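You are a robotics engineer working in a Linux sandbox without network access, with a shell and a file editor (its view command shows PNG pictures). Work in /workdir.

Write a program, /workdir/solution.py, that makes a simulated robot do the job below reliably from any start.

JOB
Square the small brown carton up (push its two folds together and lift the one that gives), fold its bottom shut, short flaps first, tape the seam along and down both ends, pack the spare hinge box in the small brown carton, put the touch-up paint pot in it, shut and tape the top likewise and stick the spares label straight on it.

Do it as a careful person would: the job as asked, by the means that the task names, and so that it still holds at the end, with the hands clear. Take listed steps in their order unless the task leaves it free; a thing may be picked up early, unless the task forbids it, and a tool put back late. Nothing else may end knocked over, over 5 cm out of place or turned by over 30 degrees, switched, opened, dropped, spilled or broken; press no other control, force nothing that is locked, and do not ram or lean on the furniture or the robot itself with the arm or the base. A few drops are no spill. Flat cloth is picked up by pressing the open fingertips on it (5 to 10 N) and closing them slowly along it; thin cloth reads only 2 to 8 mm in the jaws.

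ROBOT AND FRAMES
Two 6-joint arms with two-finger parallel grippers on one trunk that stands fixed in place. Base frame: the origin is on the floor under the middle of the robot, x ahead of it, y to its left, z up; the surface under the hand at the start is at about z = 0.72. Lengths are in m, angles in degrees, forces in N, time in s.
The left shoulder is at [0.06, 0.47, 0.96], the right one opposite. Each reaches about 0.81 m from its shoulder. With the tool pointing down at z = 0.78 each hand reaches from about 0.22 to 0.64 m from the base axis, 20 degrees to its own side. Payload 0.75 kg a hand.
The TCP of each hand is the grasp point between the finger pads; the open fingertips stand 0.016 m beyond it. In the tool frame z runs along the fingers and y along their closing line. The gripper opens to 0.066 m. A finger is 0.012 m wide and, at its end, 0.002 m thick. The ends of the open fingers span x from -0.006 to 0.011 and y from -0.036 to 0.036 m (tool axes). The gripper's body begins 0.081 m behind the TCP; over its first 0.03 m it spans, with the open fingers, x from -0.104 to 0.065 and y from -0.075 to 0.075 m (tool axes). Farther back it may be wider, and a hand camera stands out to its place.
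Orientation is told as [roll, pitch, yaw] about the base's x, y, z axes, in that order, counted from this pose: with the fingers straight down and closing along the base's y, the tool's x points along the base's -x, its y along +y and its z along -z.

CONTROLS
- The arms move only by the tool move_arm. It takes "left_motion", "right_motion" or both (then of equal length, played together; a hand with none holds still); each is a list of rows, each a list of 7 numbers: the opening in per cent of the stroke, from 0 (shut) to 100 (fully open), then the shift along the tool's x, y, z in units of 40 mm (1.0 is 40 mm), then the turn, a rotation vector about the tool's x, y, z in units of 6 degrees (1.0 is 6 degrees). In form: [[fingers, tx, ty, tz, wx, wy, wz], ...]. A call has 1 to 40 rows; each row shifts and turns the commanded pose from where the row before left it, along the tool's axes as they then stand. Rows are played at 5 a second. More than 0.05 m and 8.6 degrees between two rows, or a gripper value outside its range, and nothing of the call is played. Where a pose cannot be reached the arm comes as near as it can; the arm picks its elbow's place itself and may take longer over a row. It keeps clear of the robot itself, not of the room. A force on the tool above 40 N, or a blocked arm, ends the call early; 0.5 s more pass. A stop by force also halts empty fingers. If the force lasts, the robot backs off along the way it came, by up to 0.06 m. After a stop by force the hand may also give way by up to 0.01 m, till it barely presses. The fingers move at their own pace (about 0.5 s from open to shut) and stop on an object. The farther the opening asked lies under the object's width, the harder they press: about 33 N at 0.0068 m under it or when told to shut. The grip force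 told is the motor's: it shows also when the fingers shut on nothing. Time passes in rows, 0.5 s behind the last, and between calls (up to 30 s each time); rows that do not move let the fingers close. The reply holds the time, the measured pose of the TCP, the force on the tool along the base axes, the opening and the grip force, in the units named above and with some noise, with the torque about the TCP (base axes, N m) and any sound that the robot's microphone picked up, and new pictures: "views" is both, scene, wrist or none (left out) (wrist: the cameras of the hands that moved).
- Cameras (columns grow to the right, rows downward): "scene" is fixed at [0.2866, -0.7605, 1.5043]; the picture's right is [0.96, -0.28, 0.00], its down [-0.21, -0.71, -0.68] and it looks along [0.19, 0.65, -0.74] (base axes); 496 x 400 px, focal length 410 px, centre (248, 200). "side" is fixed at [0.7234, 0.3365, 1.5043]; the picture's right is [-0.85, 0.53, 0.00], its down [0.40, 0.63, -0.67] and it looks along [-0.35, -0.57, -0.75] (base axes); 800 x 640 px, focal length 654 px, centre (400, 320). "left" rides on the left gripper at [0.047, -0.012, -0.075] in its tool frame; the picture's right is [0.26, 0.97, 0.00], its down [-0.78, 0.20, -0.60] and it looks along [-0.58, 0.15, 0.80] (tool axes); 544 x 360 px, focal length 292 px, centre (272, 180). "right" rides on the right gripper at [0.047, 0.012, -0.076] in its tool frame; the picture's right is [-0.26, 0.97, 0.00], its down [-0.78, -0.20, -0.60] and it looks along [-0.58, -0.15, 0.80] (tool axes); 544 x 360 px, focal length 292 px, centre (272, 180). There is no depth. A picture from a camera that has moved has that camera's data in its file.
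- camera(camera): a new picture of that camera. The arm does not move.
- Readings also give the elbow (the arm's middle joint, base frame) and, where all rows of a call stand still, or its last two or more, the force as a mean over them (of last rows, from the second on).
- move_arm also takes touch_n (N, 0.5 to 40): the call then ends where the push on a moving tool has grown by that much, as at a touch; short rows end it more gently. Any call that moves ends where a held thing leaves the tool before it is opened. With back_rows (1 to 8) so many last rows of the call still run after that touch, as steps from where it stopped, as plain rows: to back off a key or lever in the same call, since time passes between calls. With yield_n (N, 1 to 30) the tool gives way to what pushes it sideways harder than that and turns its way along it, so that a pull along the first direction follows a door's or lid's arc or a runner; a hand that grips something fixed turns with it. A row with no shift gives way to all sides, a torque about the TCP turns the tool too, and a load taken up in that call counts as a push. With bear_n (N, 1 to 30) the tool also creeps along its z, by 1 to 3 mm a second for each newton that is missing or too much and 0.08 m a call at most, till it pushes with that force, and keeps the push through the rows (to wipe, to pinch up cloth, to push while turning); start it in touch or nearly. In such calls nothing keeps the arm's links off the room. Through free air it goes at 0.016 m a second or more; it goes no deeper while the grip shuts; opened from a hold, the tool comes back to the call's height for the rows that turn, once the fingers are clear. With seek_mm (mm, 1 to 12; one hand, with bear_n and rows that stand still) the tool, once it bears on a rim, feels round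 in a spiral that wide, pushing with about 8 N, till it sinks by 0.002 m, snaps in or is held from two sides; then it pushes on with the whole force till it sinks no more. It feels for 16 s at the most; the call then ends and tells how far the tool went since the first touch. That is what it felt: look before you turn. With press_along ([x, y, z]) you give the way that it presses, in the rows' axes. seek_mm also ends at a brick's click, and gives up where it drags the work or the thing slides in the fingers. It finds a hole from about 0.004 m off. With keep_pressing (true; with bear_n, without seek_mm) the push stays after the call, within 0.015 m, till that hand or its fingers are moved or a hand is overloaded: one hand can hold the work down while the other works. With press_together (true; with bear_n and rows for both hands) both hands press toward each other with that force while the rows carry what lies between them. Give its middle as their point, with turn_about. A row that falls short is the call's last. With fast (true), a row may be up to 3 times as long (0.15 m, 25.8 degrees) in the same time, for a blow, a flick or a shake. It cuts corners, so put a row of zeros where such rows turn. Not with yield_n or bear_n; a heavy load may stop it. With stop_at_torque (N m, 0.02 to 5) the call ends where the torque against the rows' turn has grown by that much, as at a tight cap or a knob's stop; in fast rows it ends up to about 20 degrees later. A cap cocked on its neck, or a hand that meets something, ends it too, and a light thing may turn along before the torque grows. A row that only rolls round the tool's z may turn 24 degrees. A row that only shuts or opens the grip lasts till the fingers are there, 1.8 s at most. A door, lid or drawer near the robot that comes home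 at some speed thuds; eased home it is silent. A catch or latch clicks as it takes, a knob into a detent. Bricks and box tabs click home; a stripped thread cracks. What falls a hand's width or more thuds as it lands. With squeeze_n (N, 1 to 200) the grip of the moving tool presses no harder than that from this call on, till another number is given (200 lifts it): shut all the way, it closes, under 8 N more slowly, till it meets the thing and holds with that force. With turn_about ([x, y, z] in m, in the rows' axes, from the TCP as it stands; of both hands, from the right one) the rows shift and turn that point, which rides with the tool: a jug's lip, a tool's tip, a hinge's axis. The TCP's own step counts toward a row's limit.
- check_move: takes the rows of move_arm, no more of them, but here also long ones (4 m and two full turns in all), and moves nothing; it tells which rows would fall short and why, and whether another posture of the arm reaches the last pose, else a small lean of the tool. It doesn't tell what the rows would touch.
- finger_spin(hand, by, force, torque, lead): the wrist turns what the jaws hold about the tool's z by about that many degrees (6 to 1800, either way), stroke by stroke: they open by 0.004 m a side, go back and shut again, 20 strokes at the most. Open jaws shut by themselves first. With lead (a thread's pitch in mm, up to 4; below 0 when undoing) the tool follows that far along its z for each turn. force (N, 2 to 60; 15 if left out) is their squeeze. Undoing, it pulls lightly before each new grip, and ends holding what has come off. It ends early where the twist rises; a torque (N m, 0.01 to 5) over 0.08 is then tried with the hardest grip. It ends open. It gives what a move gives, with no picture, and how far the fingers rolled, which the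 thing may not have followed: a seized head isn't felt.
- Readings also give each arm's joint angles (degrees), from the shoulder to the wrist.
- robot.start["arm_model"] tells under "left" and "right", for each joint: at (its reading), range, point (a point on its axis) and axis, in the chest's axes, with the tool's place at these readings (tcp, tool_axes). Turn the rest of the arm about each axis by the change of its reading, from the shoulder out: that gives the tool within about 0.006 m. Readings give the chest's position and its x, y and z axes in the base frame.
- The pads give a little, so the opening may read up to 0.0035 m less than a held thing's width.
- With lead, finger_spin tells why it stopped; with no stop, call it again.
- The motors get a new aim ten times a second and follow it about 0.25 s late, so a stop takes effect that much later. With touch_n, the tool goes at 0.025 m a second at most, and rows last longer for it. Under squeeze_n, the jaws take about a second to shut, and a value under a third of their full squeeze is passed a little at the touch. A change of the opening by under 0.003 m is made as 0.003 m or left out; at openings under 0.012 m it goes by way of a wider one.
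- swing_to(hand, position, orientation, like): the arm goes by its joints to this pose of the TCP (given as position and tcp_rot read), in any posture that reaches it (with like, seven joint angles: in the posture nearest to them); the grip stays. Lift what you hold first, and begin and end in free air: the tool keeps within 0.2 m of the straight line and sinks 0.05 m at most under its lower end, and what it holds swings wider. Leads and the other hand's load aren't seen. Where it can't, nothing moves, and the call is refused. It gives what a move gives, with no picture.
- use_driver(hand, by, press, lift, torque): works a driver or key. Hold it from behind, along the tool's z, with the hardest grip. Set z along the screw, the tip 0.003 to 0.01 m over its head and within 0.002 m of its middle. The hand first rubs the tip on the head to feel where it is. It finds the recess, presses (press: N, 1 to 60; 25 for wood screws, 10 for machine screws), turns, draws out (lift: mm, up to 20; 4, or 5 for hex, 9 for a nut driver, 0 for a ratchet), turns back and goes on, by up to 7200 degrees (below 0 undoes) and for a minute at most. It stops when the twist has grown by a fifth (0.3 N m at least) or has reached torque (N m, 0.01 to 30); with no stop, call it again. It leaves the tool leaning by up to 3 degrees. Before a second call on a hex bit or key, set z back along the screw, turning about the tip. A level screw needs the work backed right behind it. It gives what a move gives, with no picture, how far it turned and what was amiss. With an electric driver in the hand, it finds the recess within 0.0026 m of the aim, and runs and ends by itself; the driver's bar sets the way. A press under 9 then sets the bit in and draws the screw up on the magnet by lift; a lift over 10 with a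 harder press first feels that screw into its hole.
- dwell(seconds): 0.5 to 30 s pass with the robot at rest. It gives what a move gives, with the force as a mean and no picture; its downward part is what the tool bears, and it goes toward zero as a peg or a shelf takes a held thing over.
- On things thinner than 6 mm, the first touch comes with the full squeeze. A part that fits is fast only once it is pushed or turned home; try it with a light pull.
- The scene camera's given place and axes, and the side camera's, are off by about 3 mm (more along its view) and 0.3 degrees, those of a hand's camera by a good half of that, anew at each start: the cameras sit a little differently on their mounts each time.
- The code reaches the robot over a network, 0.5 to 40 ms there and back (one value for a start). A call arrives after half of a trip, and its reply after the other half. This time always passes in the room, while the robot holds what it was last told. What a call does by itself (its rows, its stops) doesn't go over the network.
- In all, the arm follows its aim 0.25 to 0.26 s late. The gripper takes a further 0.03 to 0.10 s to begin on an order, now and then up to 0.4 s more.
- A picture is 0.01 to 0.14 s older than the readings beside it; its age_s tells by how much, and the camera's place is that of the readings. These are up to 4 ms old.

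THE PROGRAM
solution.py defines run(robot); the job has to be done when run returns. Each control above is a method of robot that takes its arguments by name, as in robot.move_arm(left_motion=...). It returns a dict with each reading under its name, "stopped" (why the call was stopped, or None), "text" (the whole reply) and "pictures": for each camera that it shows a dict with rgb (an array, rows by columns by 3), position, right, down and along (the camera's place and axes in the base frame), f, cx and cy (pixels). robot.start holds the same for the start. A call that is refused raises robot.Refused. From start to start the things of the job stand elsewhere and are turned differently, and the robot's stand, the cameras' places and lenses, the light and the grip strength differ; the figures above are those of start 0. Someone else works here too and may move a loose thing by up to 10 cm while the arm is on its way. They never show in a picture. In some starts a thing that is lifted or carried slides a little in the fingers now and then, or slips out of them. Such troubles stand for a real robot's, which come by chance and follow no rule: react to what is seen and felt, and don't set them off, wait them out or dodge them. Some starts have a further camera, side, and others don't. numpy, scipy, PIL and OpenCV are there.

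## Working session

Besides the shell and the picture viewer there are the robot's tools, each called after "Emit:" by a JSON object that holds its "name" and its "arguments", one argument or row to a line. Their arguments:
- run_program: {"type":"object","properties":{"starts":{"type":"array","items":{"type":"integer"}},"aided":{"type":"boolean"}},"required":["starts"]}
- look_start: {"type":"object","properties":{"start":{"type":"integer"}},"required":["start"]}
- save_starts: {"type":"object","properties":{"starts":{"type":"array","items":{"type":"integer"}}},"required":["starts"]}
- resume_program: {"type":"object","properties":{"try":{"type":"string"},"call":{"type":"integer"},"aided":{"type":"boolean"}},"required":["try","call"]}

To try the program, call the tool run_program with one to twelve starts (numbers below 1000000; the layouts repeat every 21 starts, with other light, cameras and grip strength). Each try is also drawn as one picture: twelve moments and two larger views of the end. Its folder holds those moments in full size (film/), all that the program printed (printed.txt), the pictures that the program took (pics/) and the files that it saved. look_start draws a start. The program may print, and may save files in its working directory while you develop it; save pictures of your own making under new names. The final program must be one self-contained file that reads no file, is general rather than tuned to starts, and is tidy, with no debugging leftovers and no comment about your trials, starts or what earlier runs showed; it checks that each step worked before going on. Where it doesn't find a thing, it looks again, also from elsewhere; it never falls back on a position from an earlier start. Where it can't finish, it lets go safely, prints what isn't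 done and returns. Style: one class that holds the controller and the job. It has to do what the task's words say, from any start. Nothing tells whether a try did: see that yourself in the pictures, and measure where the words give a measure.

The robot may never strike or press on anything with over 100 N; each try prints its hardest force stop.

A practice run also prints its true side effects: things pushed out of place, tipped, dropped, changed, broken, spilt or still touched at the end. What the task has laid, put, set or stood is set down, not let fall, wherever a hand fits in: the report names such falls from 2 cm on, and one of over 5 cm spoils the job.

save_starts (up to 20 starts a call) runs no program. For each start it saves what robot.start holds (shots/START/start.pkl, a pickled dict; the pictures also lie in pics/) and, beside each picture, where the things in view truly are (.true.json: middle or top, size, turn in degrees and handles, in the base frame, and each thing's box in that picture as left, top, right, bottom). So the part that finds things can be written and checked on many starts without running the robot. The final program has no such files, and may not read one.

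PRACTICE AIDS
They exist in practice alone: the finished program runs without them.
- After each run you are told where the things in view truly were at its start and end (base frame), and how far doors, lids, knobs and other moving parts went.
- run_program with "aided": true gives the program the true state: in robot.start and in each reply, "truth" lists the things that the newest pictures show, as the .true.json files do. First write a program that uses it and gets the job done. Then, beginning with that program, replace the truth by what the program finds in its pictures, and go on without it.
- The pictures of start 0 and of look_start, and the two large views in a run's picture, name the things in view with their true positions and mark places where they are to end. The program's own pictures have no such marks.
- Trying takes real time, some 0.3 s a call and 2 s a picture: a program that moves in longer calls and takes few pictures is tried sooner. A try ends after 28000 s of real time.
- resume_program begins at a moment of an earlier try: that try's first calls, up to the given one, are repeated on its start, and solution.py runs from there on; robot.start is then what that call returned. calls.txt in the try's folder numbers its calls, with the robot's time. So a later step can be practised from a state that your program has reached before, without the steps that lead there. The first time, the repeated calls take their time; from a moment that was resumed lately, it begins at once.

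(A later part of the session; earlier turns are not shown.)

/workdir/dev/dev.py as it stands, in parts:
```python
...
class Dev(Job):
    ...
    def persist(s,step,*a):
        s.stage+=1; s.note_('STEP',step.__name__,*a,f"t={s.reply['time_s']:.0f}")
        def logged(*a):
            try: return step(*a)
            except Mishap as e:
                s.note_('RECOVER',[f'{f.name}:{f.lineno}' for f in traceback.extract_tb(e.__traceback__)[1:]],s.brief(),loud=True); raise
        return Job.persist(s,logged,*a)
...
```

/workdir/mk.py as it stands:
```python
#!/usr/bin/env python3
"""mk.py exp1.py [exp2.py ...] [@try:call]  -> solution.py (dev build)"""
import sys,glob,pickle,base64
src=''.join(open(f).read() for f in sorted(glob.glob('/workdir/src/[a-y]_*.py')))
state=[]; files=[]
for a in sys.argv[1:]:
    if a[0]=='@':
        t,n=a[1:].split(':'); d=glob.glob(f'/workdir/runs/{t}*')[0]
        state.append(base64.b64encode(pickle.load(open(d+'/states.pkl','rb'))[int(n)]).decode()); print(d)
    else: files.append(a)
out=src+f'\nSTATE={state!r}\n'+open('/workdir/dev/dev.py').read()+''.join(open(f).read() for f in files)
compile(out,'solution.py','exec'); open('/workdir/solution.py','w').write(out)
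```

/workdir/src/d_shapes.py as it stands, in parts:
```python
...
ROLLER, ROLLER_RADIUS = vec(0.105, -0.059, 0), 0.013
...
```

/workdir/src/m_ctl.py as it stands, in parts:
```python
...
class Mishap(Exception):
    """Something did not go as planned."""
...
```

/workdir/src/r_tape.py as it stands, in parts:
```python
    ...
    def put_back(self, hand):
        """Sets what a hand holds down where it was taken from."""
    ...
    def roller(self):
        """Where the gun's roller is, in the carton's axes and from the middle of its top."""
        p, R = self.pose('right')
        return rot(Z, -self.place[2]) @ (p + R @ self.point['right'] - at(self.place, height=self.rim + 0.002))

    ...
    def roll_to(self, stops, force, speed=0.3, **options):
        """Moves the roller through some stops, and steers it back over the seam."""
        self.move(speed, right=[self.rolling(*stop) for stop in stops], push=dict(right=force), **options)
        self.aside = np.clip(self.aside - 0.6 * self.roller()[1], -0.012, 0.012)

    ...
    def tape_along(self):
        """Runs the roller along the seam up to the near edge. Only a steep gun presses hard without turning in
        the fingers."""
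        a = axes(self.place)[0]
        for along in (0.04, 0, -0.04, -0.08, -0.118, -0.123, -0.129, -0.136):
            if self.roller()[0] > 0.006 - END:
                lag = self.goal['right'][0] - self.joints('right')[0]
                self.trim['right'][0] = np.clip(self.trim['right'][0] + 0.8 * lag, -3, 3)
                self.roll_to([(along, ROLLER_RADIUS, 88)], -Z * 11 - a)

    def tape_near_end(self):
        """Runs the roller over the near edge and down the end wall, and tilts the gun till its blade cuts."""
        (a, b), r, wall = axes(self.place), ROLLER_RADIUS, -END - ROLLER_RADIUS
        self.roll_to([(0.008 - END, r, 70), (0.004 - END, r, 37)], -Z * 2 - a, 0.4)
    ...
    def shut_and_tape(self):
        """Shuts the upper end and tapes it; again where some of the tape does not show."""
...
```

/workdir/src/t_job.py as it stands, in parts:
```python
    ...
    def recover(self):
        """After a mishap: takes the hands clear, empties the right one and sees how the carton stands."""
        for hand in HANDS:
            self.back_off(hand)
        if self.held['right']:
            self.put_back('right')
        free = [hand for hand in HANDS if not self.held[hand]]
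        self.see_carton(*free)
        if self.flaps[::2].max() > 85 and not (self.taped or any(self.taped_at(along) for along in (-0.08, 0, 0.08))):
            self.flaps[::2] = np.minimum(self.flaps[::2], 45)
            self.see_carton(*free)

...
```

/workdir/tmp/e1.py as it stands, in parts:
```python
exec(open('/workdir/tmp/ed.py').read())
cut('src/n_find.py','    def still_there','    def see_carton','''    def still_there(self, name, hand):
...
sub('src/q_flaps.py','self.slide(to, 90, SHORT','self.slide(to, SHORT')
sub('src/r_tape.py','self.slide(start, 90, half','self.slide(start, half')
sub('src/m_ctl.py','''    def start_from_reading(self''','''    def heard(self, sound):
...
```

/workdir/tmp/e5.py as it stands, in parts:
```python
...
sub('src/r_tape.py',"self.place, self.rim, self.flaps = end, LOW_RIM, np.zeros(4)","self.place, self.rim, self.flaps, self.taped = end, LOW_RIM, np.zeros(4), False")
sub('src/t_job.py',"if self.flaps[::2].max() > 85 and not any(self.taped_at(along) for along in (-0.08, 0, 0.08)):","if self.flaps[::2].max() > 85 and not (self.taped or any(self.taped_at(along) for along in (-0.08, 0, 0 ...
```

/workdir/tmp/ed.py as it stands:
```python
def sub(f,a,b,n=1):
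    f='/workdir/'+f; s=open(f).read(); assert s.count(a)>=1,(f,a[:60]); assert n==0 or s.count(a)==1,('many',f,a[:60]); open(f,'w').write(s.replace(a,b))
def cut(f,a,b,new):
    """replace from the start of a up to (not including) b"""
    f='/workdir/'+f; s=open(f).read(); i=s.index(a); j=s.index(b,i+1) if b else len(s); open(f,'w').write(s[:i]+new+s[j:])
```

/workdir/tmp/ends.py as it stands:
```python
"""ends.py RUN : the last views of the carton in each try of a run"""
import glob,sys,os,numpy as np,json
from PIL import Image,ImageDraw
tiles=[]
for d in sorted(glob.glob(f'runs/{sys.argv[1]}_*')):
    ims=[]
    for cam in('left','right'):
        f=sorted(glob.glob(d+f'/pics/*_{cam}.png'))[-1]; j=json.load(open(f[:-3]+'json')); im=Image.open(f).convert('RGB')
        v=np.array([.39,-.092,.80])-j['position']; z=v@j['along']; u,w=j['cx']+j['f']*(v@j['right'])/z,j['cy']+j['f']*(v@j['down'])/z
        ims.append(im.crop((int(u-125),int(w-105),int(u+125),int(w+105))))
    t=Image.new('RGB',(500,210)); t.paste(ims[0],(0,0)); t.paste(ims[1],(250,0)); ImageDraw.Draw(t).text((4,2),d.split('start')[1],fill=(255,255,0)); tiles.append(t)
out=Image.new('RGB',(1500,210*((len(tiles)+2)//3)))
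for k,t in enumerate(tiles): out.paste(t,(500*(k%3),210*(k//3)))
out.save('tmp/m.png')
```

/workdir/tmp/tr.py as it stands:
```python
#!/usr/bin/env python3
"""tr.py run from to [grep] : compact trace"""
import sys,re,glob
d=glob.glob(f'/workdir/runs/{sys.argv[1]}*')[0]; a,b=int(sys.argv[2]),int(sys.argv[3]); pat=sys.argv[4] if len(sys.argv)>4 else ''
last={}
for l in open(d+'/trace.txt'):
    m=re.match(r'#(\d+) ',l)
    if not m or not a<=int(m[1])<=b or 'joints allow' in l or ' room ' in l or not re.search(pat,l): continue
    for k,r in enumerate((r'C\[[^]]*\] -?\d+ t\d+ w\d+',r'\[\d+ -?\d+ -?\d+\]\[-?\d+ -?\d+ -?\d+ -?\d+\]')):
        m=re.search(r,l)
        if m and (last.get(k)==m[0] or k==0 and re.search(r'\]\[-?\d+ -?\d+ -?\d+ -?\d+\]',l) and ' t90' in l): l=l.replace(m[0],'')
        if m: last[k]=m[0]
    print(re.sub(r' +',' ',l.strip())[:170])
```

```bash
cd /workdir && cat src/[a-y]_*.py > old/final_101.py && cp old/final_101.py solution.py && python3 tmp/tr.py 101_start60026 150 252 | cut -c1-200
```

```text
#150 fold_long_flap:1754 R[1 -1 -3][-3 -2 0] [332 -83 -27][-1 97 0 96]
#151 fold_long_flap:1755 L[9 3 0][1 9 0] R[3 0 0][-6 -9 3] [338 -81 -30][23 97 4 96]
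#152 fold_long_flap:1756 L[11 4 0][-1 6 1] R[2 0 0][-1 -4 17] [338 -81 -30][90 97 2 93]
#153 fold_long_flap:1757 R[2 0 0][-1 -4 18] [338 -80 -30][90 97 2 93]
#154 fold_long_flaps:1774 L[2 -2 0][-2 4 -1] [338 -80 -30][90 97 1 93]
#155 fold_long_flaps:1774 L[0 -1 -1][4 -10 1]
#156 fold_long_flaps:1775 L[-1 0 1][1 1 -4]
#159 fold_long_flaps:1775 L[1 2 0][-9 6 -6]
#160 see fold_long_flaps:1775 [352 -72 -26] 92 off [14 8 2] q [23 23] 0:89/25 2:3/28 err [13 8 4] 88 [90 97 1 93]
#161 fold_long_flap:1750 L[2 0 -3][8 -7 -1]
#162 fold_long_flap:1754 L[0 0 -2][-6 7 -2]
#163 fold_long_flap:1755 L[14 6 2][-2 13 2] [338 -80 -30][90 97 25 93]
#164 fold_long_flap:1756 L[10 6 0][2 4 13] [338 -80 -30][90 97 90 93]
#165 fold_long_flap:1757 L[10 6 0][0 3 13]
#166 fold_long_flaps:1779 L[-1 0 -1][0 0 -5] [338 -80 -30][90 97 48 93]
#167 fold_long_flaps:1780 L[0 -2 0][4 -8 0]
#168 fold_long_flaps:1781 L[4 2 1][-1 4 16] [338 -80 -30][90 97 90 93]
#169 fold_long_flaps:1782 R[-1 0 -1][5 4 -1] [338 -82 -29][90 97 90 93]
#170 fold_long_flaps:1784 R[2 1 1][0 1 -4]
#173 fold_long_flaps:1784 R[-1 2 -3][-9 -4 -4] [345 -78 -26][90 97 90 93]
#174 see fold_long_flaps:1784 [353 -75 -26] 92 off [1 -3 0] q [26 26] 0:89/26 2:91/25 err [8 3 0] 88 [90 97 90 93]
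#175 find:1300 R[1 1 -2][10 -2 -1]
#178 find:1300 R[-1 0 -1][-12 5 -4] [344 -78 -26][90 97 90 93]
#179 thing grasp_gun:1833 find:1301 gun 3 33 err[11 6 0] t0
#180 grasp_gun:1836 R[-1 0 -1][5 -4 -5]
#181 still gun 0.42 [11 6 0]
#182 grasp_gun:1841 R[0 0 -3][-3 1 6]
#183 grasp_gun:1842 R[1 0 1][0 0 -8]
#184 grasp_gun:1842 R[2 1 3][2 0 3]
#185 grasp_gun:1842 R[-3 2 -3][-3 2 4]
#186 grasp_gun:1844 R[-4 2 -4][-3 2 4]
#188 grasp_gun:1848 R[2 -4 3][1 -1 -9] roller[448 -320 -16] GAM48 m[452 -317 21] F1.9 Z1.1/-0 B20
#192 gun in hand [-85 -24 -14] 48.3 true [-76 -24 -7] 48.3 roller err [9 1 6]
#193 tape_far_end:1932 R[0 2 6][-11 -4 -11] roller[176 -22 60] GAM48 m[172 -20 64] F-0.6 Z1.8/-0 B81
#194 tape_far_end:1932 R[0 0 7][-12 -6 -10] roller[174 2 33] GAM48 m[167 4 36] F-0.3 Z2.2/-0 B88
#198 gun in hand [-86 -27 -15] 48.8 true [-87 -23 -22] 47.9 roller err [-1 1 -10]
#199 tape_far_end:1934 R[-1 3 8][-1 0 -1] roller[157 5 -35] GAM48 m[154 5 -33] F-0.8 Z1.8/-0 B86
#200 tape_far_end:1935 R[0 0 0][-3 -1 -3] roller[155 -2 -41] GAM48 m[153 0 -40] F0.4 Z-1.6/-0 B85
#201 tape_far_end:1936 L[2 0 1][0 2 20] [345 -78 -27][90 97 90 93] roller[155 -2 -42] GAM48 m[153 0 -41] F0.3 Z-1.5/-0 B85
#202 tape_far_end:1938 R[2 -1 -4][14 7 -1] roller[140 -2 -45] GAM48 m[137 0 -44] F0.7 Z-2.0/-0 B85
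#203 tape_far_end:1939 R[-5 3 -7][10 2 -5] roller[136 -5 -49] GAM47 m[123 -2 -45] F4.7 Z6.4/0 B86
#204 tape_far_end:1940 R[-8 7 -6][6 0 -5] roller[136 1 -50] GAM48 m[116 1 -43] F5.2 Z9.9/-0 B87
#205 TEXT tape_far_end:1940 heard: rip
#205 tape_far_end:1940 R[-10 8 -7][6 0 -6] roller[136 -4 -50] GAM47 m[112 0 -43] F5.6 Z11.8/0 B87
#206 TEXT tape_far_end:1941 heard: rip
#206 tape_far_end:1941 R[-12 11 -3][-5 -7 -10] roller[137 -1 -10] GAM47 m[109 3 -1] F5.6 Z11.3/0 B88
#207 tape_far_end:1951 R[-3 5 -3][13 6 1] roller[122 1 12] GAM48 m[115 2 16] F1.2 Z6.1/0 B88
#208 tape_far_end:1956 R[-5 7 -3][12 8 2] roller[114 -3 12] GAM47 m[107 1 16] F0.6 Z1.4/0 B86
#209 TEXT tape_far_end:1957 heard: rip
#209 tape_far_end:1957 R[-1 3 1][-3 -3 9] roller[108 -3 12] GAM47 m[108 1 15] F1.9 Z15.9/9 B89
#210 TEXT tape_far_end:1960 heard: rip
#210 tape_far_end:1960 R[4 -7 2][8 2 15] roller[90 -12 11] GAM47 m[90 -8 15] F2.8 Z9.0/11 B88
#211 hold_beside_seam:1966 L[2 -1 -2][0 0 -6] roller[90 -10 11] GAM48 m[89 -7 15] F2.5 Z10.5/11 B89
#212 hold_beside_seam:1967 L[0 -1 0][-6 8 0] roller[87 -11 12] GAM47 m[89 -7 15] F2.5 Z10.4/11 B89
#213 hold_beside_seam:1968 L[1 -1 3][2 -1 5] roller[87 -11 12] GAM47 m[89 -7 15] F2.5 Z10.4/11 B89
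#214 hold_beside_seam:1969 L[1 -2 2][5 -4 18] roller[89 -10 11] GAM48 m[89 -8 15] F2.5 Z10.4/11 B89
#215 tape_along:1979 R[-6 2 -12][4 3 6] roller[24 -65 18] GAM30 m[31 -6 2] F0.2 Z5.0/11 B69
#216 TEXT tape_along:1979 heard: snap
#216 tape_along:1979 R[1 -2 -24][9 8 3] [344 -79 -26][90 97 90 93] roller[6 -89 20] GAM22 m[3 -9 -9] F2.0 Z-3.9/11 B59
#217 tape_along:1979 R[-1 0 -26][8 8 2] roller[-35 -85 19] GAM21 m[-39 -3 -12] F1.7 Z-2.7/11 B58
#218 tape_along:1979 R[-1 -1 -26][7 8 2] roller[-74 -85 20] GAM21 m[-79 -3 -12] F1.5 Z-2.4/11 B58
#219 tape_along:1979 R[0 -1 -25][3 3 -1] roller[-112 -85 21] GAM20 m[-115 -2 -11] F1.5 Z-0.9/11 B58
#220 tape_along:1979 R[2 -3 -25][4 5 0] roller[-112 -84 20] GAM21 m[-115 -2 -12] F2.4 Z-2.5/11 B58
#221 tape_along:1979 R[-4 -1 -25][0 -2 -6] roller[-127 -84 20] GAM21 m[-130 -3 -11] F0.5 Z0.1/11 B58
#222 tape_near_end:1984 R[-10 3 -5][2 -10 -5] [344 -78 -26][90 97 90 93] roller[-136 -29 5] GAM35 m[-134 12 3] F-1.7 Z-1.6/2 B38
#223 tape_near_end:1985 R[-6 1 -7][1 -4 -2] roller[-149 -38 -17] GAM36 m[-147 1 -18] F-0.6 Z0.6/3 B35
#224 tape_near_end:1993 R[10 -2 -7][-5 14 -5] roller[-145 -45 -26] GAM33 m[-122 1 -9] F-3.1 Z2.1/-0 B38
#225 tape_near_end:1994 R[12 -4 -4][-6 13 -5] [344 -79 -26][90 97 90 93] roller[-146 -48 -26] GAM32 m[-117 -1 -5] F-6.0 Z2.5/-0 B39
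#226 tape_near_end:1995 R[18 -8 -2][-4 3 0] roller[-151 -62 -47] GAM28 m[-111 -4 -23] F-4.7 Z5.2/2 B40
#227 tape_near_end:2000 R[20 -8 1][-5 3 2] roller[-154 -65 -63] GAM25 m[-109 -1 -40] F-3.8 Z6.6/2 B40
#228 tape_near_end:2002 R[19 -8 -3][-6 14 -5] roller[-153 -65 -58] GAM25 m[-105 0 -43] F-4.3 Z5.3/0 B47
#229 tape_near_end:2002 R[17 -7 0][-7 15 -2] roller[-153 -66 -51] GAM25 m[-105 1 -40] F-4.8 Z7.6/0 B50
#230 tape_near_end:2002 R[14 -6 1][-6 13 -2] roller[-156 -67 -47] GAM25 m[-108 2 -40] F-5.5 Z8.1/-0 B54
#231 tape_near_end:2002 R[13 -6 3][-6 14 -2] roller[-160 -64 -44] GAM25 m[-110 2 -41] F-6.1 Z7.4/0 B59
#232 tape_near_end:2002 R[12 -6 3][-5 13 0] [346 -80 -26][90 97 90 93] roller[-163 -67 -39] GAM24 m[-110 2 -42] F-6.1 Z9.2/-0 B62
#233 tape_near_end:2005 R[0 2 -2][2 -10 -10] [346 -79 -26][90 97 90 93] roller[-192 -5 69] GAM46 m[-184 4 78] F0.1 Z0.3/-0 B64
#234 tape_near_end:2007 L[-1 1 -2][0 0 -6] [346 -78 -27][90 97 90 93] roller[-192 -8 70] GAM46 m[-185 4 79] F0.2 Z0.6/-0 B64
#235 put_back:1885 R[1 1 4][-1 1 -1] roller[360 -125 66] GAM46 m[354 -138 59] F-0.5 Z1.1/-0 B21
#236 put_back:1885 R[3 0 3][1 0 0] roller[460 -308 -9] GAM46 m[444 -313 -15] F0.1 Z1.6/-0 B17
#237 put_back:1886 R[3 0 4][0 0 3] roller[485 -326 -160] GAM46 m[471 -331 -167] F-0.6 Z3.3/-0 B7
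#238 put_back:1889 R[-3 1 -4][-3 1 3]
#239 put_back:1890 R[-2 1 -3][-2 1 3]
#240 put_back:1891 R[-1 2 -2][6 -1 -6]
#241 check_tape:2019 L[1 -1 1][1 1 -4]
#242 check_tape:2019 R[0 0 1][0 0 -4]
#243 check_tape:2019 R[0 0 2][1 1 -4]
#247 check_tape:2019 L[1 0 -1][0 0 1] [347 -76 -26][90 97 90 93]
#248 check_tape:2019 R[1 2 -2][-9 -2 -2]
#250 see check_tape:2019 [352 -72 -26] 90 off [-2 3 0] q [25 25] 0:88/28 2:89/20 err [5 3 0] 89 [90 97 90 93]
#250 tape 0.02 0.03
#250 tape -0.02 0.08
#250 tape 0.05 0.01
#250 tape -0.05 0.04
#250 tape 0.08 0.08
#250 tape -0.08 0.01
#250 tape 0.11 0.97
#250 tape -0.11 0.02
#250 tape 0.1365 0.83
#250 tape -0.1365 0.01
#250 tape 0.1585 0.84
#250 tape -0.1585 0.02
#251 shut_flaps:1808 L[-1 -1 0][1 -2 4]
#252 shut_flaps:1809 L[-4 -3 1][-3 1 14] [344 -82 -26][90 97 90 93]
```

```bash
cd /workdir && python3 tmp/ends.py 101
```

```text
(no output)
```

```bash
cd /workdir && cat tmp/ta.py; python3 tmp/ta.py 101 | cut -c1-200 | head -60
```

```text
import re,glob,sys
for pat in sys.argv[1:]:
  for f in sorted(glob.glob(f'runs/{pat}*/trace.txt')):
    passes=[]; 
    for l in open(f):
        m=re.search(r'(tape_\w+):\d+.*roller\[(\S+) (\S+) (\S+)\] GAM(\S+) m\[(\S+) (\S+) (\S+)\] F(\S+) Z(\S+)/\S+ B(\S+)',l)
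        if not m: continue
        k=m[1]; v=list(map(float,m.groups()[1:]))
        if k=='tape_far_end' and (not passes or passes[-1]['tape_along']): passes.append(dict(tape_far_end=[],tape_along=[],tape_near_end=[]))
        passes[-1][k].append(v)
    out=[]
    for p in passes:
        A=p['tape_along']; N=p['tape_near_end'][:-1]; F=p['tape_far_end']
        if not A or not N: continue
        out.append(f"far{max(v[0]-v[4] for v in F if v[2]<0):3.0f} lag{max(v[0]-v[4] for v in A):3.0f} B{min(v[9] for v in A):.0f} Z{max(v[8] for v in A):2.0f} y{max(abs(v[1]) for v in A):2.0f} near{min(v[0]-v[4] for v in N):4.0f} y{max(abs(v[1]) for v in N):2.0f} dG{A[0][3]-min(v[3] for v in N):2.0f}")
    print(f.split('/')[1][9:].ljust(4),' | '.join(out))
60016 far 17 lag -4 B88 Z10 y 5 near -19 y14 dG 4 | far 24 lag  3 B88 Z10 y 2 near -12 y 8 dG 0
60017 far 24 lag -5 B88 Z12 y 7 near -14 y 8 dG 2 | far 26 lag  1 B88 Z16 y 5 near -17 y 7 dG 1
60018 far 16 lag  1 B88 Z10 y 6 near -13 y 8 dG 1 | far  8 lag  3 B87 Z13 y 2 near -13 y 5 dG 0
60019 far 23 lag  3 B88 Z12 y 2 near -14 y 8 dG 3 | far 22 lag  2 B87 Z12 y 4 near -14 y 7 dG 2
60020 far 10 lag  3 B88 Z 9 y 3 near -13 y 7 dG 2 | far 12 lag  3 B87 Z 9 y 2 near -12 y 5 dG 2
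60021 far 17 lag  0 B87 Z10 y 8 near -16 y 2 dG 3 | far 16 lag  1 B88 Z11 y 5 near -14 y 9 dG 1
60022 far 13 lag  3 B88 Z14 y 3 near -10 y 6 dG 2 | far 10 lag  4 B87 Z12 y 3 near  -9 y 7 dG 2
60023 far 14 lag  3 B88 Z 8 y 5 near -13 y 7 dG 1 | far 12 lag  4 B87 Z10 y 5 near -14 y 8 dG 1
60024 far 10 lag  3 B87 Z12 y 5 near -10 y10 dG 2 | far  9 lag  2 B87 Z13 y 3 near -14 y 7 dG 1
60025 far  7 lag  3 B87 Z12 y 2 near -10 y 7 dG 2 | far 10 lag  1 B87 Z14 y 3 near -16 y 7 dG 2
60026 far 28 lag  5 B58 Z 5 y89 near -53 y67 dG 6 | far 20 lag -2 B88 Z12 y 4 near -13 y 5 dG 3 | far 23 lag  2 B87 Z12 y 6 near -13 y 6 dG 2
60027 far 11 lag  2 B87 Z 8 y 5 near -12 y 5 dG 2 | far 12 lag  4 B87 Z12 y 8 near -10 y10 dG 0
```

View /workdir/tmp/m.png

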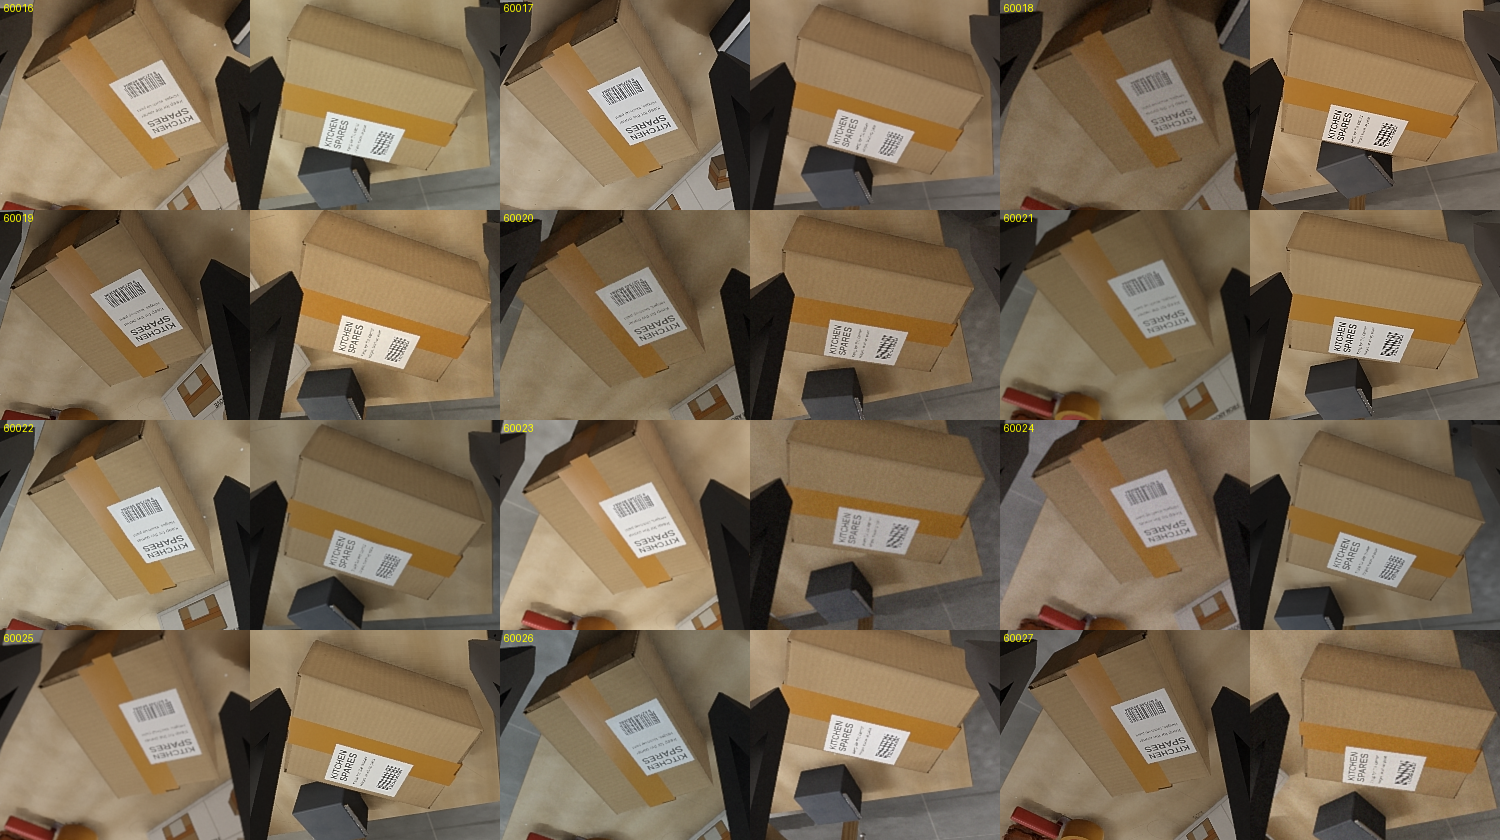

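```bash
cd /workdir && cat > tmp/tz.py <<'E'
import re,glob,sys
zs=[]
for f in sorted(glob.glob('runs/09[04-79]*/trace.txt')+glob.glob('runs/101*/trace.txt')):
    cur=[]
    for l in open(f):
        m=re.search(r'(tape_\w+):\d+.*roller\[(\S+) (\S+) (\S+)\] GAM(\S+) m\[(\S+) (\S+) (\S+)\]',l)
        if not m: continue
        if m[1]=='tape_along': cur.append((float(m[8]),float(m[6])))
        elif cur: zs.append((min(cur),cur[0][0],f.split('/')[1])); cur=[]
zs.sort(); print(len(zs)); print(zs[:10]); print(zs[-3:])
E
python3 tmp/tz.py; cat dev/x.py; cat tmp/lt.sh; cat src/q_flaps.py | sed -n 100,162p
```

```text
80
[((-12.0, -115.0), 2.0, '101_start60026'), ((7.0, -129.0), 10.0, '101_start60027'), ((7.0, -129.0), 11.0, '094_start1016'), ((7.0, -128.0), 10.0, '095_start2017'), ((8.0, -130.0), 12.0, '095_start2018'), ((8.0, -129.0), 13.0, '095_start1028'), ((8.0, -128.0), 12.0, '101_start60023'), ((8.0, -128.0), 13.0, '095_start1025'), ((8.0, -127.0), 12.0, '095_start1027'), ((8.0, -126.0), 10.0, '095_start2017')]
[((15.0, -121.0), 15.0, '095_start1027'), ((15.0, -120.0), 15.0, '095_start1024'), ((15.0, -119.0), 15.0, '095_start1024')]
def experiment(c):
    if STATE:
        skip=[c.stage-1]; persist=c.persist; c.see_all=lambda:None; c.stage=0
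        def later(*a):
            if skip[0]>0: skip[0]-=1; c.stage+=1
            else: persist(*a)
        Dev.persist_,Dev.persist=Dev.persist,lambda s,*a:later(*a); persist=lambda *a:Dev.persist_(c,*a); del c.see_all; Dev.see_all=lambda s:None
    c.work()
#!/bin/bash
cd /workdir; cut -c1-190 runs/$(ls runs | tail -${1:-1} | head -1)/trace.txt | sed -E 's/C\[[^]]*\] -?[0-9]+ t[0-9]+ w[0-9]+//; s/\[[0-9]+ -?[0-9]+ -?[0-9]+\]\[9[^]]*\]//; s/tape_//; s/TEXT.*heard://; s/ +/ /g' | awk '/^#[0-9]+ (rip|snap)/{$1="";h=$0;next}{print $0 h; h=""}' | grep -v "is_taped\|put_back" | tr '\n' '~' | sed -E 's/~#[0-9]+ tape / T /g' | tr '~' '\n'
        """Folds the long flap on a hand's side shut and keeps it down."""
        side = 1 if hand == 'left' else -1
        arc = [self.folding(side, fold) for fold in np.linspace(min(self.flaps[1 + side], 60) - 22, 90, 7)]
        self.travel(**{hand: [shifted(arc[0], (Z + axes(self.place)[1] * side) * 0.02)] + arc},
                    grip={hand: SHUT if side > 0 else OPEN})
        inward = -axes(self.place)[1] * side
        # The left hand, which holds the other flap while the right one is folded, leans against the push.
        self.move(0.6, **{hand: arc[1]})
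        self.move(0.5, **{hand: arc[2:4]}, push={'left': -inward * 4, hand: inward * 4})
        self.move(0.5, **{hand: arc[4:]}, push={'left': inward * 0, hand: -Z * 4})
        self.move(push={hand: -Z * 6}, rest=2)
        if self.pose(hand)[0][2] > arc[-1][0][2] + 0.012:
            self.flaps[1::2] = 60
            raise Mishap(f'the {hand} flap does not shut over the short ones')
        self.flaps[1 + side] = 90

    def on_seam(self):
        """The left hand's pose that holds both long flaps down, near the near end."""
        toward = rot(Z, -45) @ -axes(self.place)[0]
        return fingertip(at(self.place, -0.07, 0, self.rim + 0.003), leaning(toward, 40), x=0.005)

    def fold_long_flaps(self):
        """Folds the right long flap and then the left one; the left hand ends holding both down."""
        if self.flaps[2] < 20 and not self.grip_flaps(['left'], 0.02):
            raise Mishap('the left flap cannot be held')
        self.fold_long_flap('right')
        if self.flaps[2] < 20:
            self.let_go('left')
        self.see_carton('left')
        self.fold_long_flap('left')
        b, hold = axes(self.place)[1], self.on_seam()
        clear = shifted(self.folding(1, 30), Z * 0.04 + b * 0.02)
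        self.move(0.7, left=[self.folding(1, 70), self.folding(1, 40), clear], push=dict(left=b * 0))
        self.move(0.8, left=shifted(hold, Z * 0.08 + b * 0.02), grip=dict(left=OPEN))
        self.move(0.5, left=[shifted(hold, Z * 0.04 + b * 0.01), hold], push=dict(left=-Z * 5), rest=2)
        self.move(0.6, right=[self.folding(-1, 70), shifted(self.folding(-1, 70), (Z - b) * 0.06)],
                  push=dict(right=b * 0))
        self.see_carton('right')

    def shut_flaps(self):
        """Folds the upper flaps, the short ones first. The left hand ends holding them down."""
        to = self.working_place()
        for _ in range(4):
            if self.flaps[::2].max() < 20 and not self.is_at(to, 0.02, 6):
                self.turn_by_flaps(to)
            elif not self.is_at(to, 0.035, 9, along=0.06):
                self.slide(to, SHORT / 2 + 0.002, self.rim - 0.06)
            else:
                break
            self.see_carton(*HANDS)
        else:
            raise Mishap('the carton cannot be brought to its place')
        for _ in range(2):
            if self.flaps[1::2].min() < 82:
                self.fold_short_flaps()
                self.see_carton(*HANDS)
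        self.flaps[1::2] = np.maximum(self.flaps[1::2], 90)
        if self.flaps[::2].min() < 85:
            self.fold_long_flaps()
        else:
            hold = self.on_seam()
            self.travel(left=[shifted(hold, Z * 0.06), hold], grip=dict(left=OPEN))
            self.move(0.5, left=hold, push=dict(left=-Z * 5), rest=2)
```

```bash
cd /workdir && python3 - <<'E'
exec(open('tmp/ed.py').read())
sub('src/r_tape.py','''                self.roll_to([(along, ROLLER_RADIUS, 88)], -Z * 11 - a)

''','''                self.roll_to([(along, ROLLER_RADIUS, 88)], -Z * 11 - a)
                if self.roller()[2] < 0:
                    raise Mishap('the gun has turned in the fingers')

''')
E
cat > dev/e62.py <<'E'
def experiment(c):
    first=[1]
    def step():
        if first: first.pop(); c.tape_along(); c.tape_near_end(); c.put_back('right')
        c.shut_and_tape()
    c.persist(step); c.persist(c.turn_over)
E
./mk.py dev/e62.py @101_start60026:214
```

```text
/workdir/runs/101_start60026
```

Emit:
{"name": "resume_program", "arguments": {
  "try": "101_start60026",
  "call": 214,
  "aided": true
}}

```text
start 60026: the program ran to its end; ended at 730 s after 173 calls; force stops 0; side effects: none; picture: runs/102_start60026/film.png
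truly, at the start (base frame, m): small brown carton middle [0.46, -0.055, 0.722], turned -90.0 degrees; spare hinge box middle [0.426, -0.416, 0.741], turned 162.0 degrees; small brown carton inside top [0.415, -0.055, 0.808], turned -90.0 degrees; touch-up paint pot middle [0.59, -0.41, 0.748], turned -90.0 degrees; spares label middle [0.544, 0.16, 0.795], turned -90.0 degrees; small brown carton left bottom flap middle [0.37, -0.02, 0.729], turned to 0.0 degrees (shut 90.0, open 0.0); small brown carton back wall middle [0.46, -0.225, 0.732], turned to 178.0 degrees (shut 90.0, open 0.0); small brown carton front bottom flap middle [0.366, -0.055, 0.722], turned to 0.0 degrees (shut 90.0, open 0.0); small brown carton left wall middle [0.46, -0.02, 0.729], turned to 2.0 degrees (shut 90.0, open 0.0); small brown carton back top flap middle [0.554, -0.225, 0.732], turned to 0.0 degrees (shut 90.0, open 0.0); small brown carton back bottom flap middle [0.366, -0.225, 0.732], turned to 0.0 degrees (shut 90.0, open 0.0); red tape gun middle [0.471, -0.537, 0.749], turned 0.0 degrees; small brown carton left top flap middle [0.55, -0.02, 0.729], turned to 0.0 degrees (shut 90.0, open 0.0); label feeder middle [0.57, 0.16, 0.757], turned -90.0 degrees; small brown carton front top flap middle [0.554, -0.055, 0.722], turned to 0.0 degrees (shut 90.0, open 0.0); carton leaflet middle [0.77, -0.19, 0.853], turned -90.0 degrees
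truly, at the end (base frame, m): small brown carton middle [0.351, -0.175, 0.772], turned 175.0 degrees; spare hinge box middle [0.426, -0.416, 0.741], turned 162.0 degrees; small brown carton inside top [0.358, -0.089, 0.728], turned 175.0 degrees; touch-up paint pot middle [0.59, -0.41, 0.748], turned -90.0 degrees; spares label middle [0.544, 0.16, 0.795], turned -90.0 degrees; small brown carton front top flap middle [0.351, -0.175, 0.866], turned to 0.7 degrees (shut 90.0, open 0.0); small brown carton back top flap middle [0.359, -0.002, 0.866], turned to 0.5 degrees (shut 90.0, open 0.0); small brown carton right top flap middle [0.234, -0.079, 0.862], turned to -0.0 degrees (shut 90.0, open 0.0); small brown carton back wall middle [0.359, -0.002, 0.772], turned to 92.3 degrees (shut 90.0, open 0.0); small brown carton left top flap middle [0.476, -0.098, 0.862], turned to 0.0 degrees (shut 90.0, open 0.0); small brown carton right wall middle [0.234, -0.078, 0.772], turned to 87.7 degrees (shut 90.0, open 0.0); small brown carton front bottom flap middle [0.355, -0.132, 0.722], turned to 90.3 degrees (shut 90.0, open 0.0); small brown carton back bottom flap middle [0.355, -0.045, 0.722], turned to 90.1 degrees (shut 90.0, open 0.0); small brown carton right bottom flap middle [0.277, -0.08, 0.726], turned to 90.2 degrees (shut 90.0, open 0.0); small brown carton left wall middle [0.477, -0.098, 0.772], turned to 87.7 degrees (shut 90.0, open 0.0)
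truly, parts that move: small brown carton left bottom flap turns from 90 (shut) to 0 (open) degrees: 0 at the start, 0 to 160.6 on the way, 92.9 at the end; small brown carton back wall turns from 90 (shut) to 0 (open) degrees: 178 at the start, 45 to 178 on the way, 92.3 at the end; small brown carton front bottom flap turns from 90 (shut) to 0 (open) degrees: 0 at the start, -2.9 to 90.5 on the way, 90.3 at the end; small brown carton left wall turns from 90 (shut) to 0 (open) degrees: 2 at the start, 2 to 135 on the way, 87.7 at the end; small brown carton back top flap turns from 90 (shut) to 0 (open) degrees: 0 at the start, -1.7 to 1.9 on the way, 0.5 at the end; small brown carton back bottom flap turns from 90 (shut) to 0 (open) degrees: 0 at the start, -2.9 to 90.4 on the way, 90.1 at the end; small brown carton left top flap turns from 90 (shut) to 0 (open) degrees: 0 at the start, 0 to 0 on the way, 0 at the end; small brown carton front top flap turns from 90 (shut) to 0 (open) degrees: 0 at the start, -0.1 to 8.8 on the way, 0.7 at the end
#216 RECOVER ['step:2510', 'tape_along:1981'] C[302 -156 856] -26 t90 w88
Mishap: the gun has turned in the fingers.
#233 tape -0.08 0.01
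#233 tape 0 0.0
#233 tape 0.08 0.05
#238 see recover:2292 [350 -75 -26] 91 off [0 0 0] q [21 21] 0:88/27 2:88/15 err [6 4 0] 88 [90 97 90 93]
#247 see check_tape:2021 [350 -75 -26] 91 off [0 0 0] q [24 24] 0:88/31 2:88/18 err [6 4 0] 88 [90 97 90 93]
#247 tape 0.02 0.04
#247 tape -0.02 0.01
#247 tape 0.05 0.01
#247 tape -0.05 0.0
#247 tape 0.08 0.03
#247 tape -0.08 0.02
#247 tape -0.11 0.06
#247 tape -0.1365 0.0
#247 tape -0.1585 0.02
#259 see fold_long_flaps:1775 [352 -74 -26] 92 off [2 1 0] q [25 25] 0:61/10 2:88/20 err [6 3 1] 88 [90 97 90 93]
#280 thing grasp_gun:1833 find:1301 gun 3 34 err[12 6 0] t0
#296 gun in hand [-86 -26 -7] 51.9 true [-87 -23 -13] 53.8 roller err [-2 1 0]
```

```bash
cd /workdir && python3 - <<'E'
exec(open('tmp/ed.py').read())
sub('src/t_job.py','for along in (-0.08, 0, 0.08))):','for along in (-0.08, 0, 0.11))):')
E
./mk.py dev/x.py
```

```text
(no output)
```

Emit:
{"name": "run_program", "arguments": {
  "starts": [70028,70029,70030,70031,70032,70033,70034,70035,70036,70037,70038,70039],
  "aided": true
}}

```text
start 70028: the program ran to its end; ended at 1038 s after 556 calls; force stops 0; side effects: none; picture: runs/103_start70028/film.png
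truly, at the start (base frame, m): small brown carton middle [0.41, -0.105, 0.722], turned -90.0 degrees; spare hinge box middle [0.418, -0.447, 0.741], turned 26.0 degrees; small brown carton inside top [0.365, -0.105, 0.808], turned -90.0 degrees; touch-up paint pot middle [0.54, -0.46, 0.748], turned -90.0 degrees; spares label middle [0.494, 0.11, 0.795], turned -90.0 degrees; red tape gun middle [0.421, -0.587, 0.749], turned 0.0 degrees; small brown carton back wall middle [0.41, -0.275, 0.732], turned to 178.0 degrees (shut 90.0, open 0.0); small brown carton back top flap middle [0.504, -0.275, 0.732], turned to 0.0 degrees (shut 90.0, open 0.0); small brown carton back bottom flap middle [0.316, -0.275, 0.732], turned to 0.0 degrees (shut 90.0, open 0.0); small brown carton left bottom flap middle [0.32, -0.07, 0.729], turned to 0.0 degrees (shut 90.0, open 0.0); small brown carton front bottom flap middle [0.316, -0.105, 0.722], turned to 0.0 degrees (shut 90.0, open 0.0); small brown carton left wall middle [0.41, -0.07, 0.729], turned to 2.0 degrees (shut 90.0, open 0.0); carton leaflet middle [0.72, -0.24, 0.853], turned -90.0 degrees; label feeder middle [0.52, 0.11, 0.757], turned -90.0 degrees; small brown carton left top flap middle [0.5, -0.07, 0.729], turned to 0.0 degrees (shut 90.0, open 0.0); orange t-shirt middle [0.377, -0.797, 0.764], its own corners (two of the hem, then the upper outer ends) [[0.283, -0.805, 0.723], [0.387, -0.779, 0.722], [0.296, -0.926, 0.732], [0.308, -0.738, 0.721]], the middle of its top edge [0.487, -0.829, 0.725], 12% lying open
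truly, at the end (base frame, m): small brown carton middle [0.339, -0.166, 0.772], turned 147.0 degrees; spare hinge box middle [0.362, -0.125, 0.744], turned -123.0 degrees; small brown carton inside top [0.386, -0.093, 0.728], turned 147.0 degrees; touch-up paint pot middle [0.406, -0.055, 0.751], turned -78.0 degrees; spares label middle [0.404, -0.056, 0.825], turned -123.0 degrees; small brown carton front top flap middle [0.363, -0.13, 0.823], turned to 90.2 degrees (shut 90.0, open 0.0); small brown carton left top flap middle [0.449, -0.135, 0.816], turned to 94.3 degrees (shut 90.0, open 0.0)
truly, parts that move: small brown carton back wall turns from 90 (shut) to 0 (open) degrees: 178 at the start, 45 to 178 on the way, 92.1 at the end; small brown carton back top flap turns from 90 (shut) to 0 (open) degrees: 0 at the start, -0.5 to 90.4 on the way, 90.4 at the end; small brown carton back bottom flap turns from 90 (shut) to 0 (open) degrees: 0 at the start, -1.7 to 90.4 on the way, 90 at the end; small brown carton left bottom flap turns from 90 (shut) to 0 (open) degrees: 0 at the start, 0 to 160.2 on the way, 93.5 at the end; small brown carton front bottom flap turns from 90 (shut) to 0 (open) degrees: 0 at the start, -1.2 to 90.5 on the way, 90 at the end; small brown carton left wall turns from 90 (shut) to 0 (open) degrees: 2 at the start, 2 to 135 on the way, 87.9 at the end; small brown carton left top flap turns from 90 (shut) to 0 (open) degrees: 0 at the start, -0.1 to 157.3 on the way, 94.3 at the end; small brown carton front top flap turns from 90 (shut) to 0 (open) degrees: 0 at the start, -0.5 to 90.4 on the way, 90.2 at the end
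#25 all [1 -2 0] box[2 -1 0] feeder[2 0 0] gun[1 1 0] leaflet[4 0 0] pot[1 -1 0]
#205 gun in hand [-85 -25 -10] 50.6 true [-86 -25 -8] 50.1 roller err [-1 1 1]
#445 gun in hand [-83 -25 -5] 42.4 true [-82 -24 -3] 43.0 roller err [0 1 3]
#550 label 1.0 0.26 [384 -92 -33][90 95 90 94] label[-2 41 0] inhand[-180 75 229] y-123.0 t0
The carton is packed, taped and labelled.

start 70029: the program ran to its end; ended at 1100 s after 606 calls; force stops 0; side effects: none; picture: runs/103_start70029/film.png
truly, at the start (base frame, m): small brown carton middle [0.417, -0.101, 0.722], turned -82.0 degrees; spare hinge box middle [0.427, -0.437, 0.741], turned -19.0 degrees; small brown carton inside top [0.373, -0.107, 0.808], turned -82.0 degrees; touch-up paint pot middle [0.597, -0.444, 0.748], turned -98.0 degrees; spares label middle [0.539, 0.149, 0.795], turned -75.0 degrees; small brown carton left bottom flap middle [0.323, -0.079, 0.729], turned to 0.0 degrees (shut 90.0, open 0.0); small brown carton left wall middle [0.412, -0.066, 0.729], turned to 2.0 degrees (shut 90.0, open 0.0); small brown carton front bottom flap middle [0.324, -0.114, 0.722], turned to 0.0 degrees (shut 90.0, open 0.0); small brown carton left top flap middle [0.502, -0.054, 0.729], turned to 0.0 degrees (shut 90.0, open 0.0); small brown carton back bottom flap middle [0.347, -0.282, 0.732], turned to 0.0 degrees (shut 90.0, open 0.0); label feeder middle [0.564, 0.156, 0.757], turned -75.0 degrees; small brown carton front top flap middle [0.51, -0.089, 0.722], turned to 0.0 degrees (shut 90.0, open 0.0); small brown carton back wall middle [0.44, -0.27, 0.732], turned to 178.0 degrees (shut 90.0, open 0.0); red tape gun middle [0.485, -0.564, 0.749], turned 2.0 degrees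; small brown carton right top flap middle [0.534, -0.292, 0.725], turned to -0.0 degrees (shut 90.0, open 0.0); small brown carton back top flap middle [0.533, -0.257, 0.732], turned to 0.0 degrees (shut 90.0, open 0.0)
truly, at the end (base frame, m): small brown carton middle [0.339, -0.167, 0.772], turned 147.0 degrees; spare hinge box middle [0.365, -0.126, 0.744], turned -124.0 degrees; small brown carton inside top [0.386, -0.094, 0.728], turned 147.0 degrees; touch-up paint pot middle [0.408, -0.054, 0.751], turned -79.0 degrees; spares label middle [0.406, -0.056, 0.825], turned -124.0 degrees; small brown carton front top flap middle [0.363, -0.131, 0.823], turned to 90.2 degrees (shut 90.0, open 0.0); small brown carton left top flap middle [0.449, -0.137, 0.819], turned to 90.5 degrees (shut 90.0, open 0.0)
truly, parts that move: small brown carton left bottom flap turns from 90 (shut) to 0 (open) degrees: 0 at the start, 0 to 159.8 on the way, 89.7 at the end; small brown carton left wall turns from 90 (shut) to 0 (open) degrees: 2 at the start, 2 to 135 on the way, 88 at the end; small brown carton front bottom flap turns from 90 (shut) to 0 (open) degrees: 0 at the start, -1.5 to 90.4 on the way, 90 at the end; small brown carton left top flap turns from 90 (shut) to 0 (open) degrees: 0 at the start, 0 to 153.1 on the way, 90.5 at the end; small brown carton back bottom flap turns from 90 (shut) to 0 (open) degrees: 0 at the start, -1.7 to 90.4 on the way, 90 at the end; small brown carton front top flap turns from 90 (shut) to 0 (open) degrees: 0 at the start, -0.6 to 90.3 on the way, 90.2 at the end; small brown carton back wall turns from 90 (shut) to 0 (open) degrees: 178 at the start, 45 to 178 on the way, 92 at the end; small brown carton right top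 flap turns from 90 (shut) to 0 (open) degrees: -0 at the start, -0 to 155.1 on the way, 92.9 at the end
#25 all [2 -2 0] box[3 -1 0] feeder[3 2 0] gun[3 1 0] leaflet[4 1 0] pot[3 -1 0]
#206 gun in hand [-86 -26 -5] 53.9 true [-86 -23 -4] 54.9 roller err [-1 3 4]
#335 still pot 0.04 [58 -25 0]
#335 RECOVER ['pack:2143', 'put_in:2165', 'grasp:2100'] C[353 -173 772] 176 t90 w88
Mishap: the pot has been moved.
#358 STOP grasp:2111 stopped in row 4 (right hand): the held thing left the tool; the commanded pose is now the
#358 RECOVER ['pack:2143', 'put_in:2165', 'grasp:2111', 'move:1017', 'play:2395', 'play:998', 'take_stop:827'] C[353 -173 772] 176 t90 w88
Mishap: the pot has slipped out of the fingers.
#492 gun in hand [-80 -26 -5] 39.5 true [-78 -23 -4] 38.4 roller err [1 0 -3]
#600 label 0.4 0.4 [384 -93 -33][90 93 90 90] label[-2 43 0] inhand[-176 69 232] y-124.0 t0
The carton is packed, taped and labelled.

start 70030: the program ran to its end; ended at 1137 s after 603 calls; force stops 0; side effects: none; picture: runs/103_start70030/film.png
truly, at the start (base frame, m): small brown carton middle [0.391, -0.12, 0.722], turned -98.0 degrees; spare hinge box middle [0.395, -0.442, 0.741], turned -10.0 degrees; small brown carton inside top [0.347, -0.114, 0.808], turned -98.0 degrees; touch-up paint pot middle [0.55, -0.453, 0.748], turned -82.0 degrees; spares label middle [0.497, 0.126, 0.795], turned -90.0 degrees; small brown carton right wall middle [0.364, -0.323, 0.725], turned to 2.0 degrees (shut 90.0, open 0.0); small brown carton back wall middle [0.369, -0.288, 0.732], turned to 178.0 degrees (shut 90.0, open 0.0); small brown carton right top flap middle [0.453, -0.335, 0.725], turned to -0.0 degrees (shut 90.0, open 0.0); small brown carton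 back top flap middle [0.462, -0.301, 0.732], turned to 0.0 degrees (shut 90.0, open 0.0); small brown carton left bottom flap middle [0.307, -0.073, 0.729], turned to 0.0 degrees (shut 90.0, open 0.0); small brown carton right bottom flap middle [0.275, -0.311, 0.725], turned to -0.0 degrees (shut 90.0, open 0.0); small brown carton back bottom flap middle [0.276, -0.275, 0.732], turned to 0.0 degrees (shut 90.0, open 0.0); small brown carton front bottom flap middle [0.298, -0.107, 0.722], turned to 0.0 degrees (shut 90.0, open 0.0); small brown carton left wall middle [0.396, -0.085, 0.729], turned to 2.0 degrees (shut 90.0, open 0.0); red tape gun middle [0.46, -0.583, 0.749], turned -8.0 degrees; label feeder middle [0.523, 0.126, 0.757], turned -90.0 degrees
truly, at the end (base frame, m): small brown carton middle [0.327, -0.165, 0.772], turned 147.0 degrees; spare hinge box middle [0.353, -0.123, 0.744], turned -123.0 degrees; small brown carton inside top [0.374, -0.092, 0.728], turned 147.0 degrees; touch-up paint pot middle [0.396, -0.053, 0.751], turned -68.0 degrees; spares label middle [0.396, -0.054, 0.825], turned -123.0 degrees; small brown carton front top flap middle [0.351, -0.128, 0.823], turned to 90.3 degrees (shut 90.0, open 0.0); small brown carton left top flap middle [0.437, -0.134, 0.816], turned to 94.5 degrees (shut 90.0, open 0.0)
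truly, parts that move: small brown carton right wall turns from 90 (shut) to 0 (open) degrees: 2 at the start, 2 to 135 on the way, 87.8 at the end; small brown carton back wall turns from 90 (shut) to 0 (open) degrees: 178 at the start, 45 to 178 on the way, 92.2 at the end; small brown carton right top flap turns from 90 (shut) to 0 (open) degrees: -0 at the start, -0 to 155.9 on the way, 94.6 at the end; small brown carton back top flap turns from 90 (shut) to 0 (open) degrees: 0 at the start, -2.2 to 90.4 on the way, 90.4 at the end; small brown carton left bottom flap turns from 90 (shut) to 0 (open) degrees: 0 at the start, -1.2 to 161.2 on the way, 93.7 at the end; small brown carton right bottom flap turns from 90 (shut) to 0 (open) degrees: -0 at the start, -0.3 to 157.8 on the way, 89.7 at the end; small brown carton back bottom flap turns from 90 (shut) to 0 (open) degrees: 0 at the start, -1.5 to 90.3 on the way, 90 at the end; small brown carton front bottom flap turns from 90 (shut) to 0 (open) degrees: 0 at the start, -1.5 to 90.5 on the way, 90 at the end
#25 all [63 -11 -1] box[-6 -3 -1] feeder[-2 -4 0] gun[-6 -2 0] leaflet[-3 -5 0] pot[-6 -4 0]
#38 see square_up:1549 [286 -76 -3] 3 off [-64 4 1] q [17 24] err [-2 -5 -1] 2 []
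#226 gun in hand [-84 -26 -7] 51.5 true [-87 -29 1] 53.1 roller err [-3 -5 13]
#364 still pot 0.08 [-43 29 0]
#364 RECOVER ['pack:2143', 'put_in:2165', 'grasp:2100'] C[362 -149 772] -175 t90 w88
Mishap: the pot has been moved.
#499 gun in hand [-81 -26 -8] 52.3 true [-84 -28 1] 52.6 roller err [-3 -4 10]
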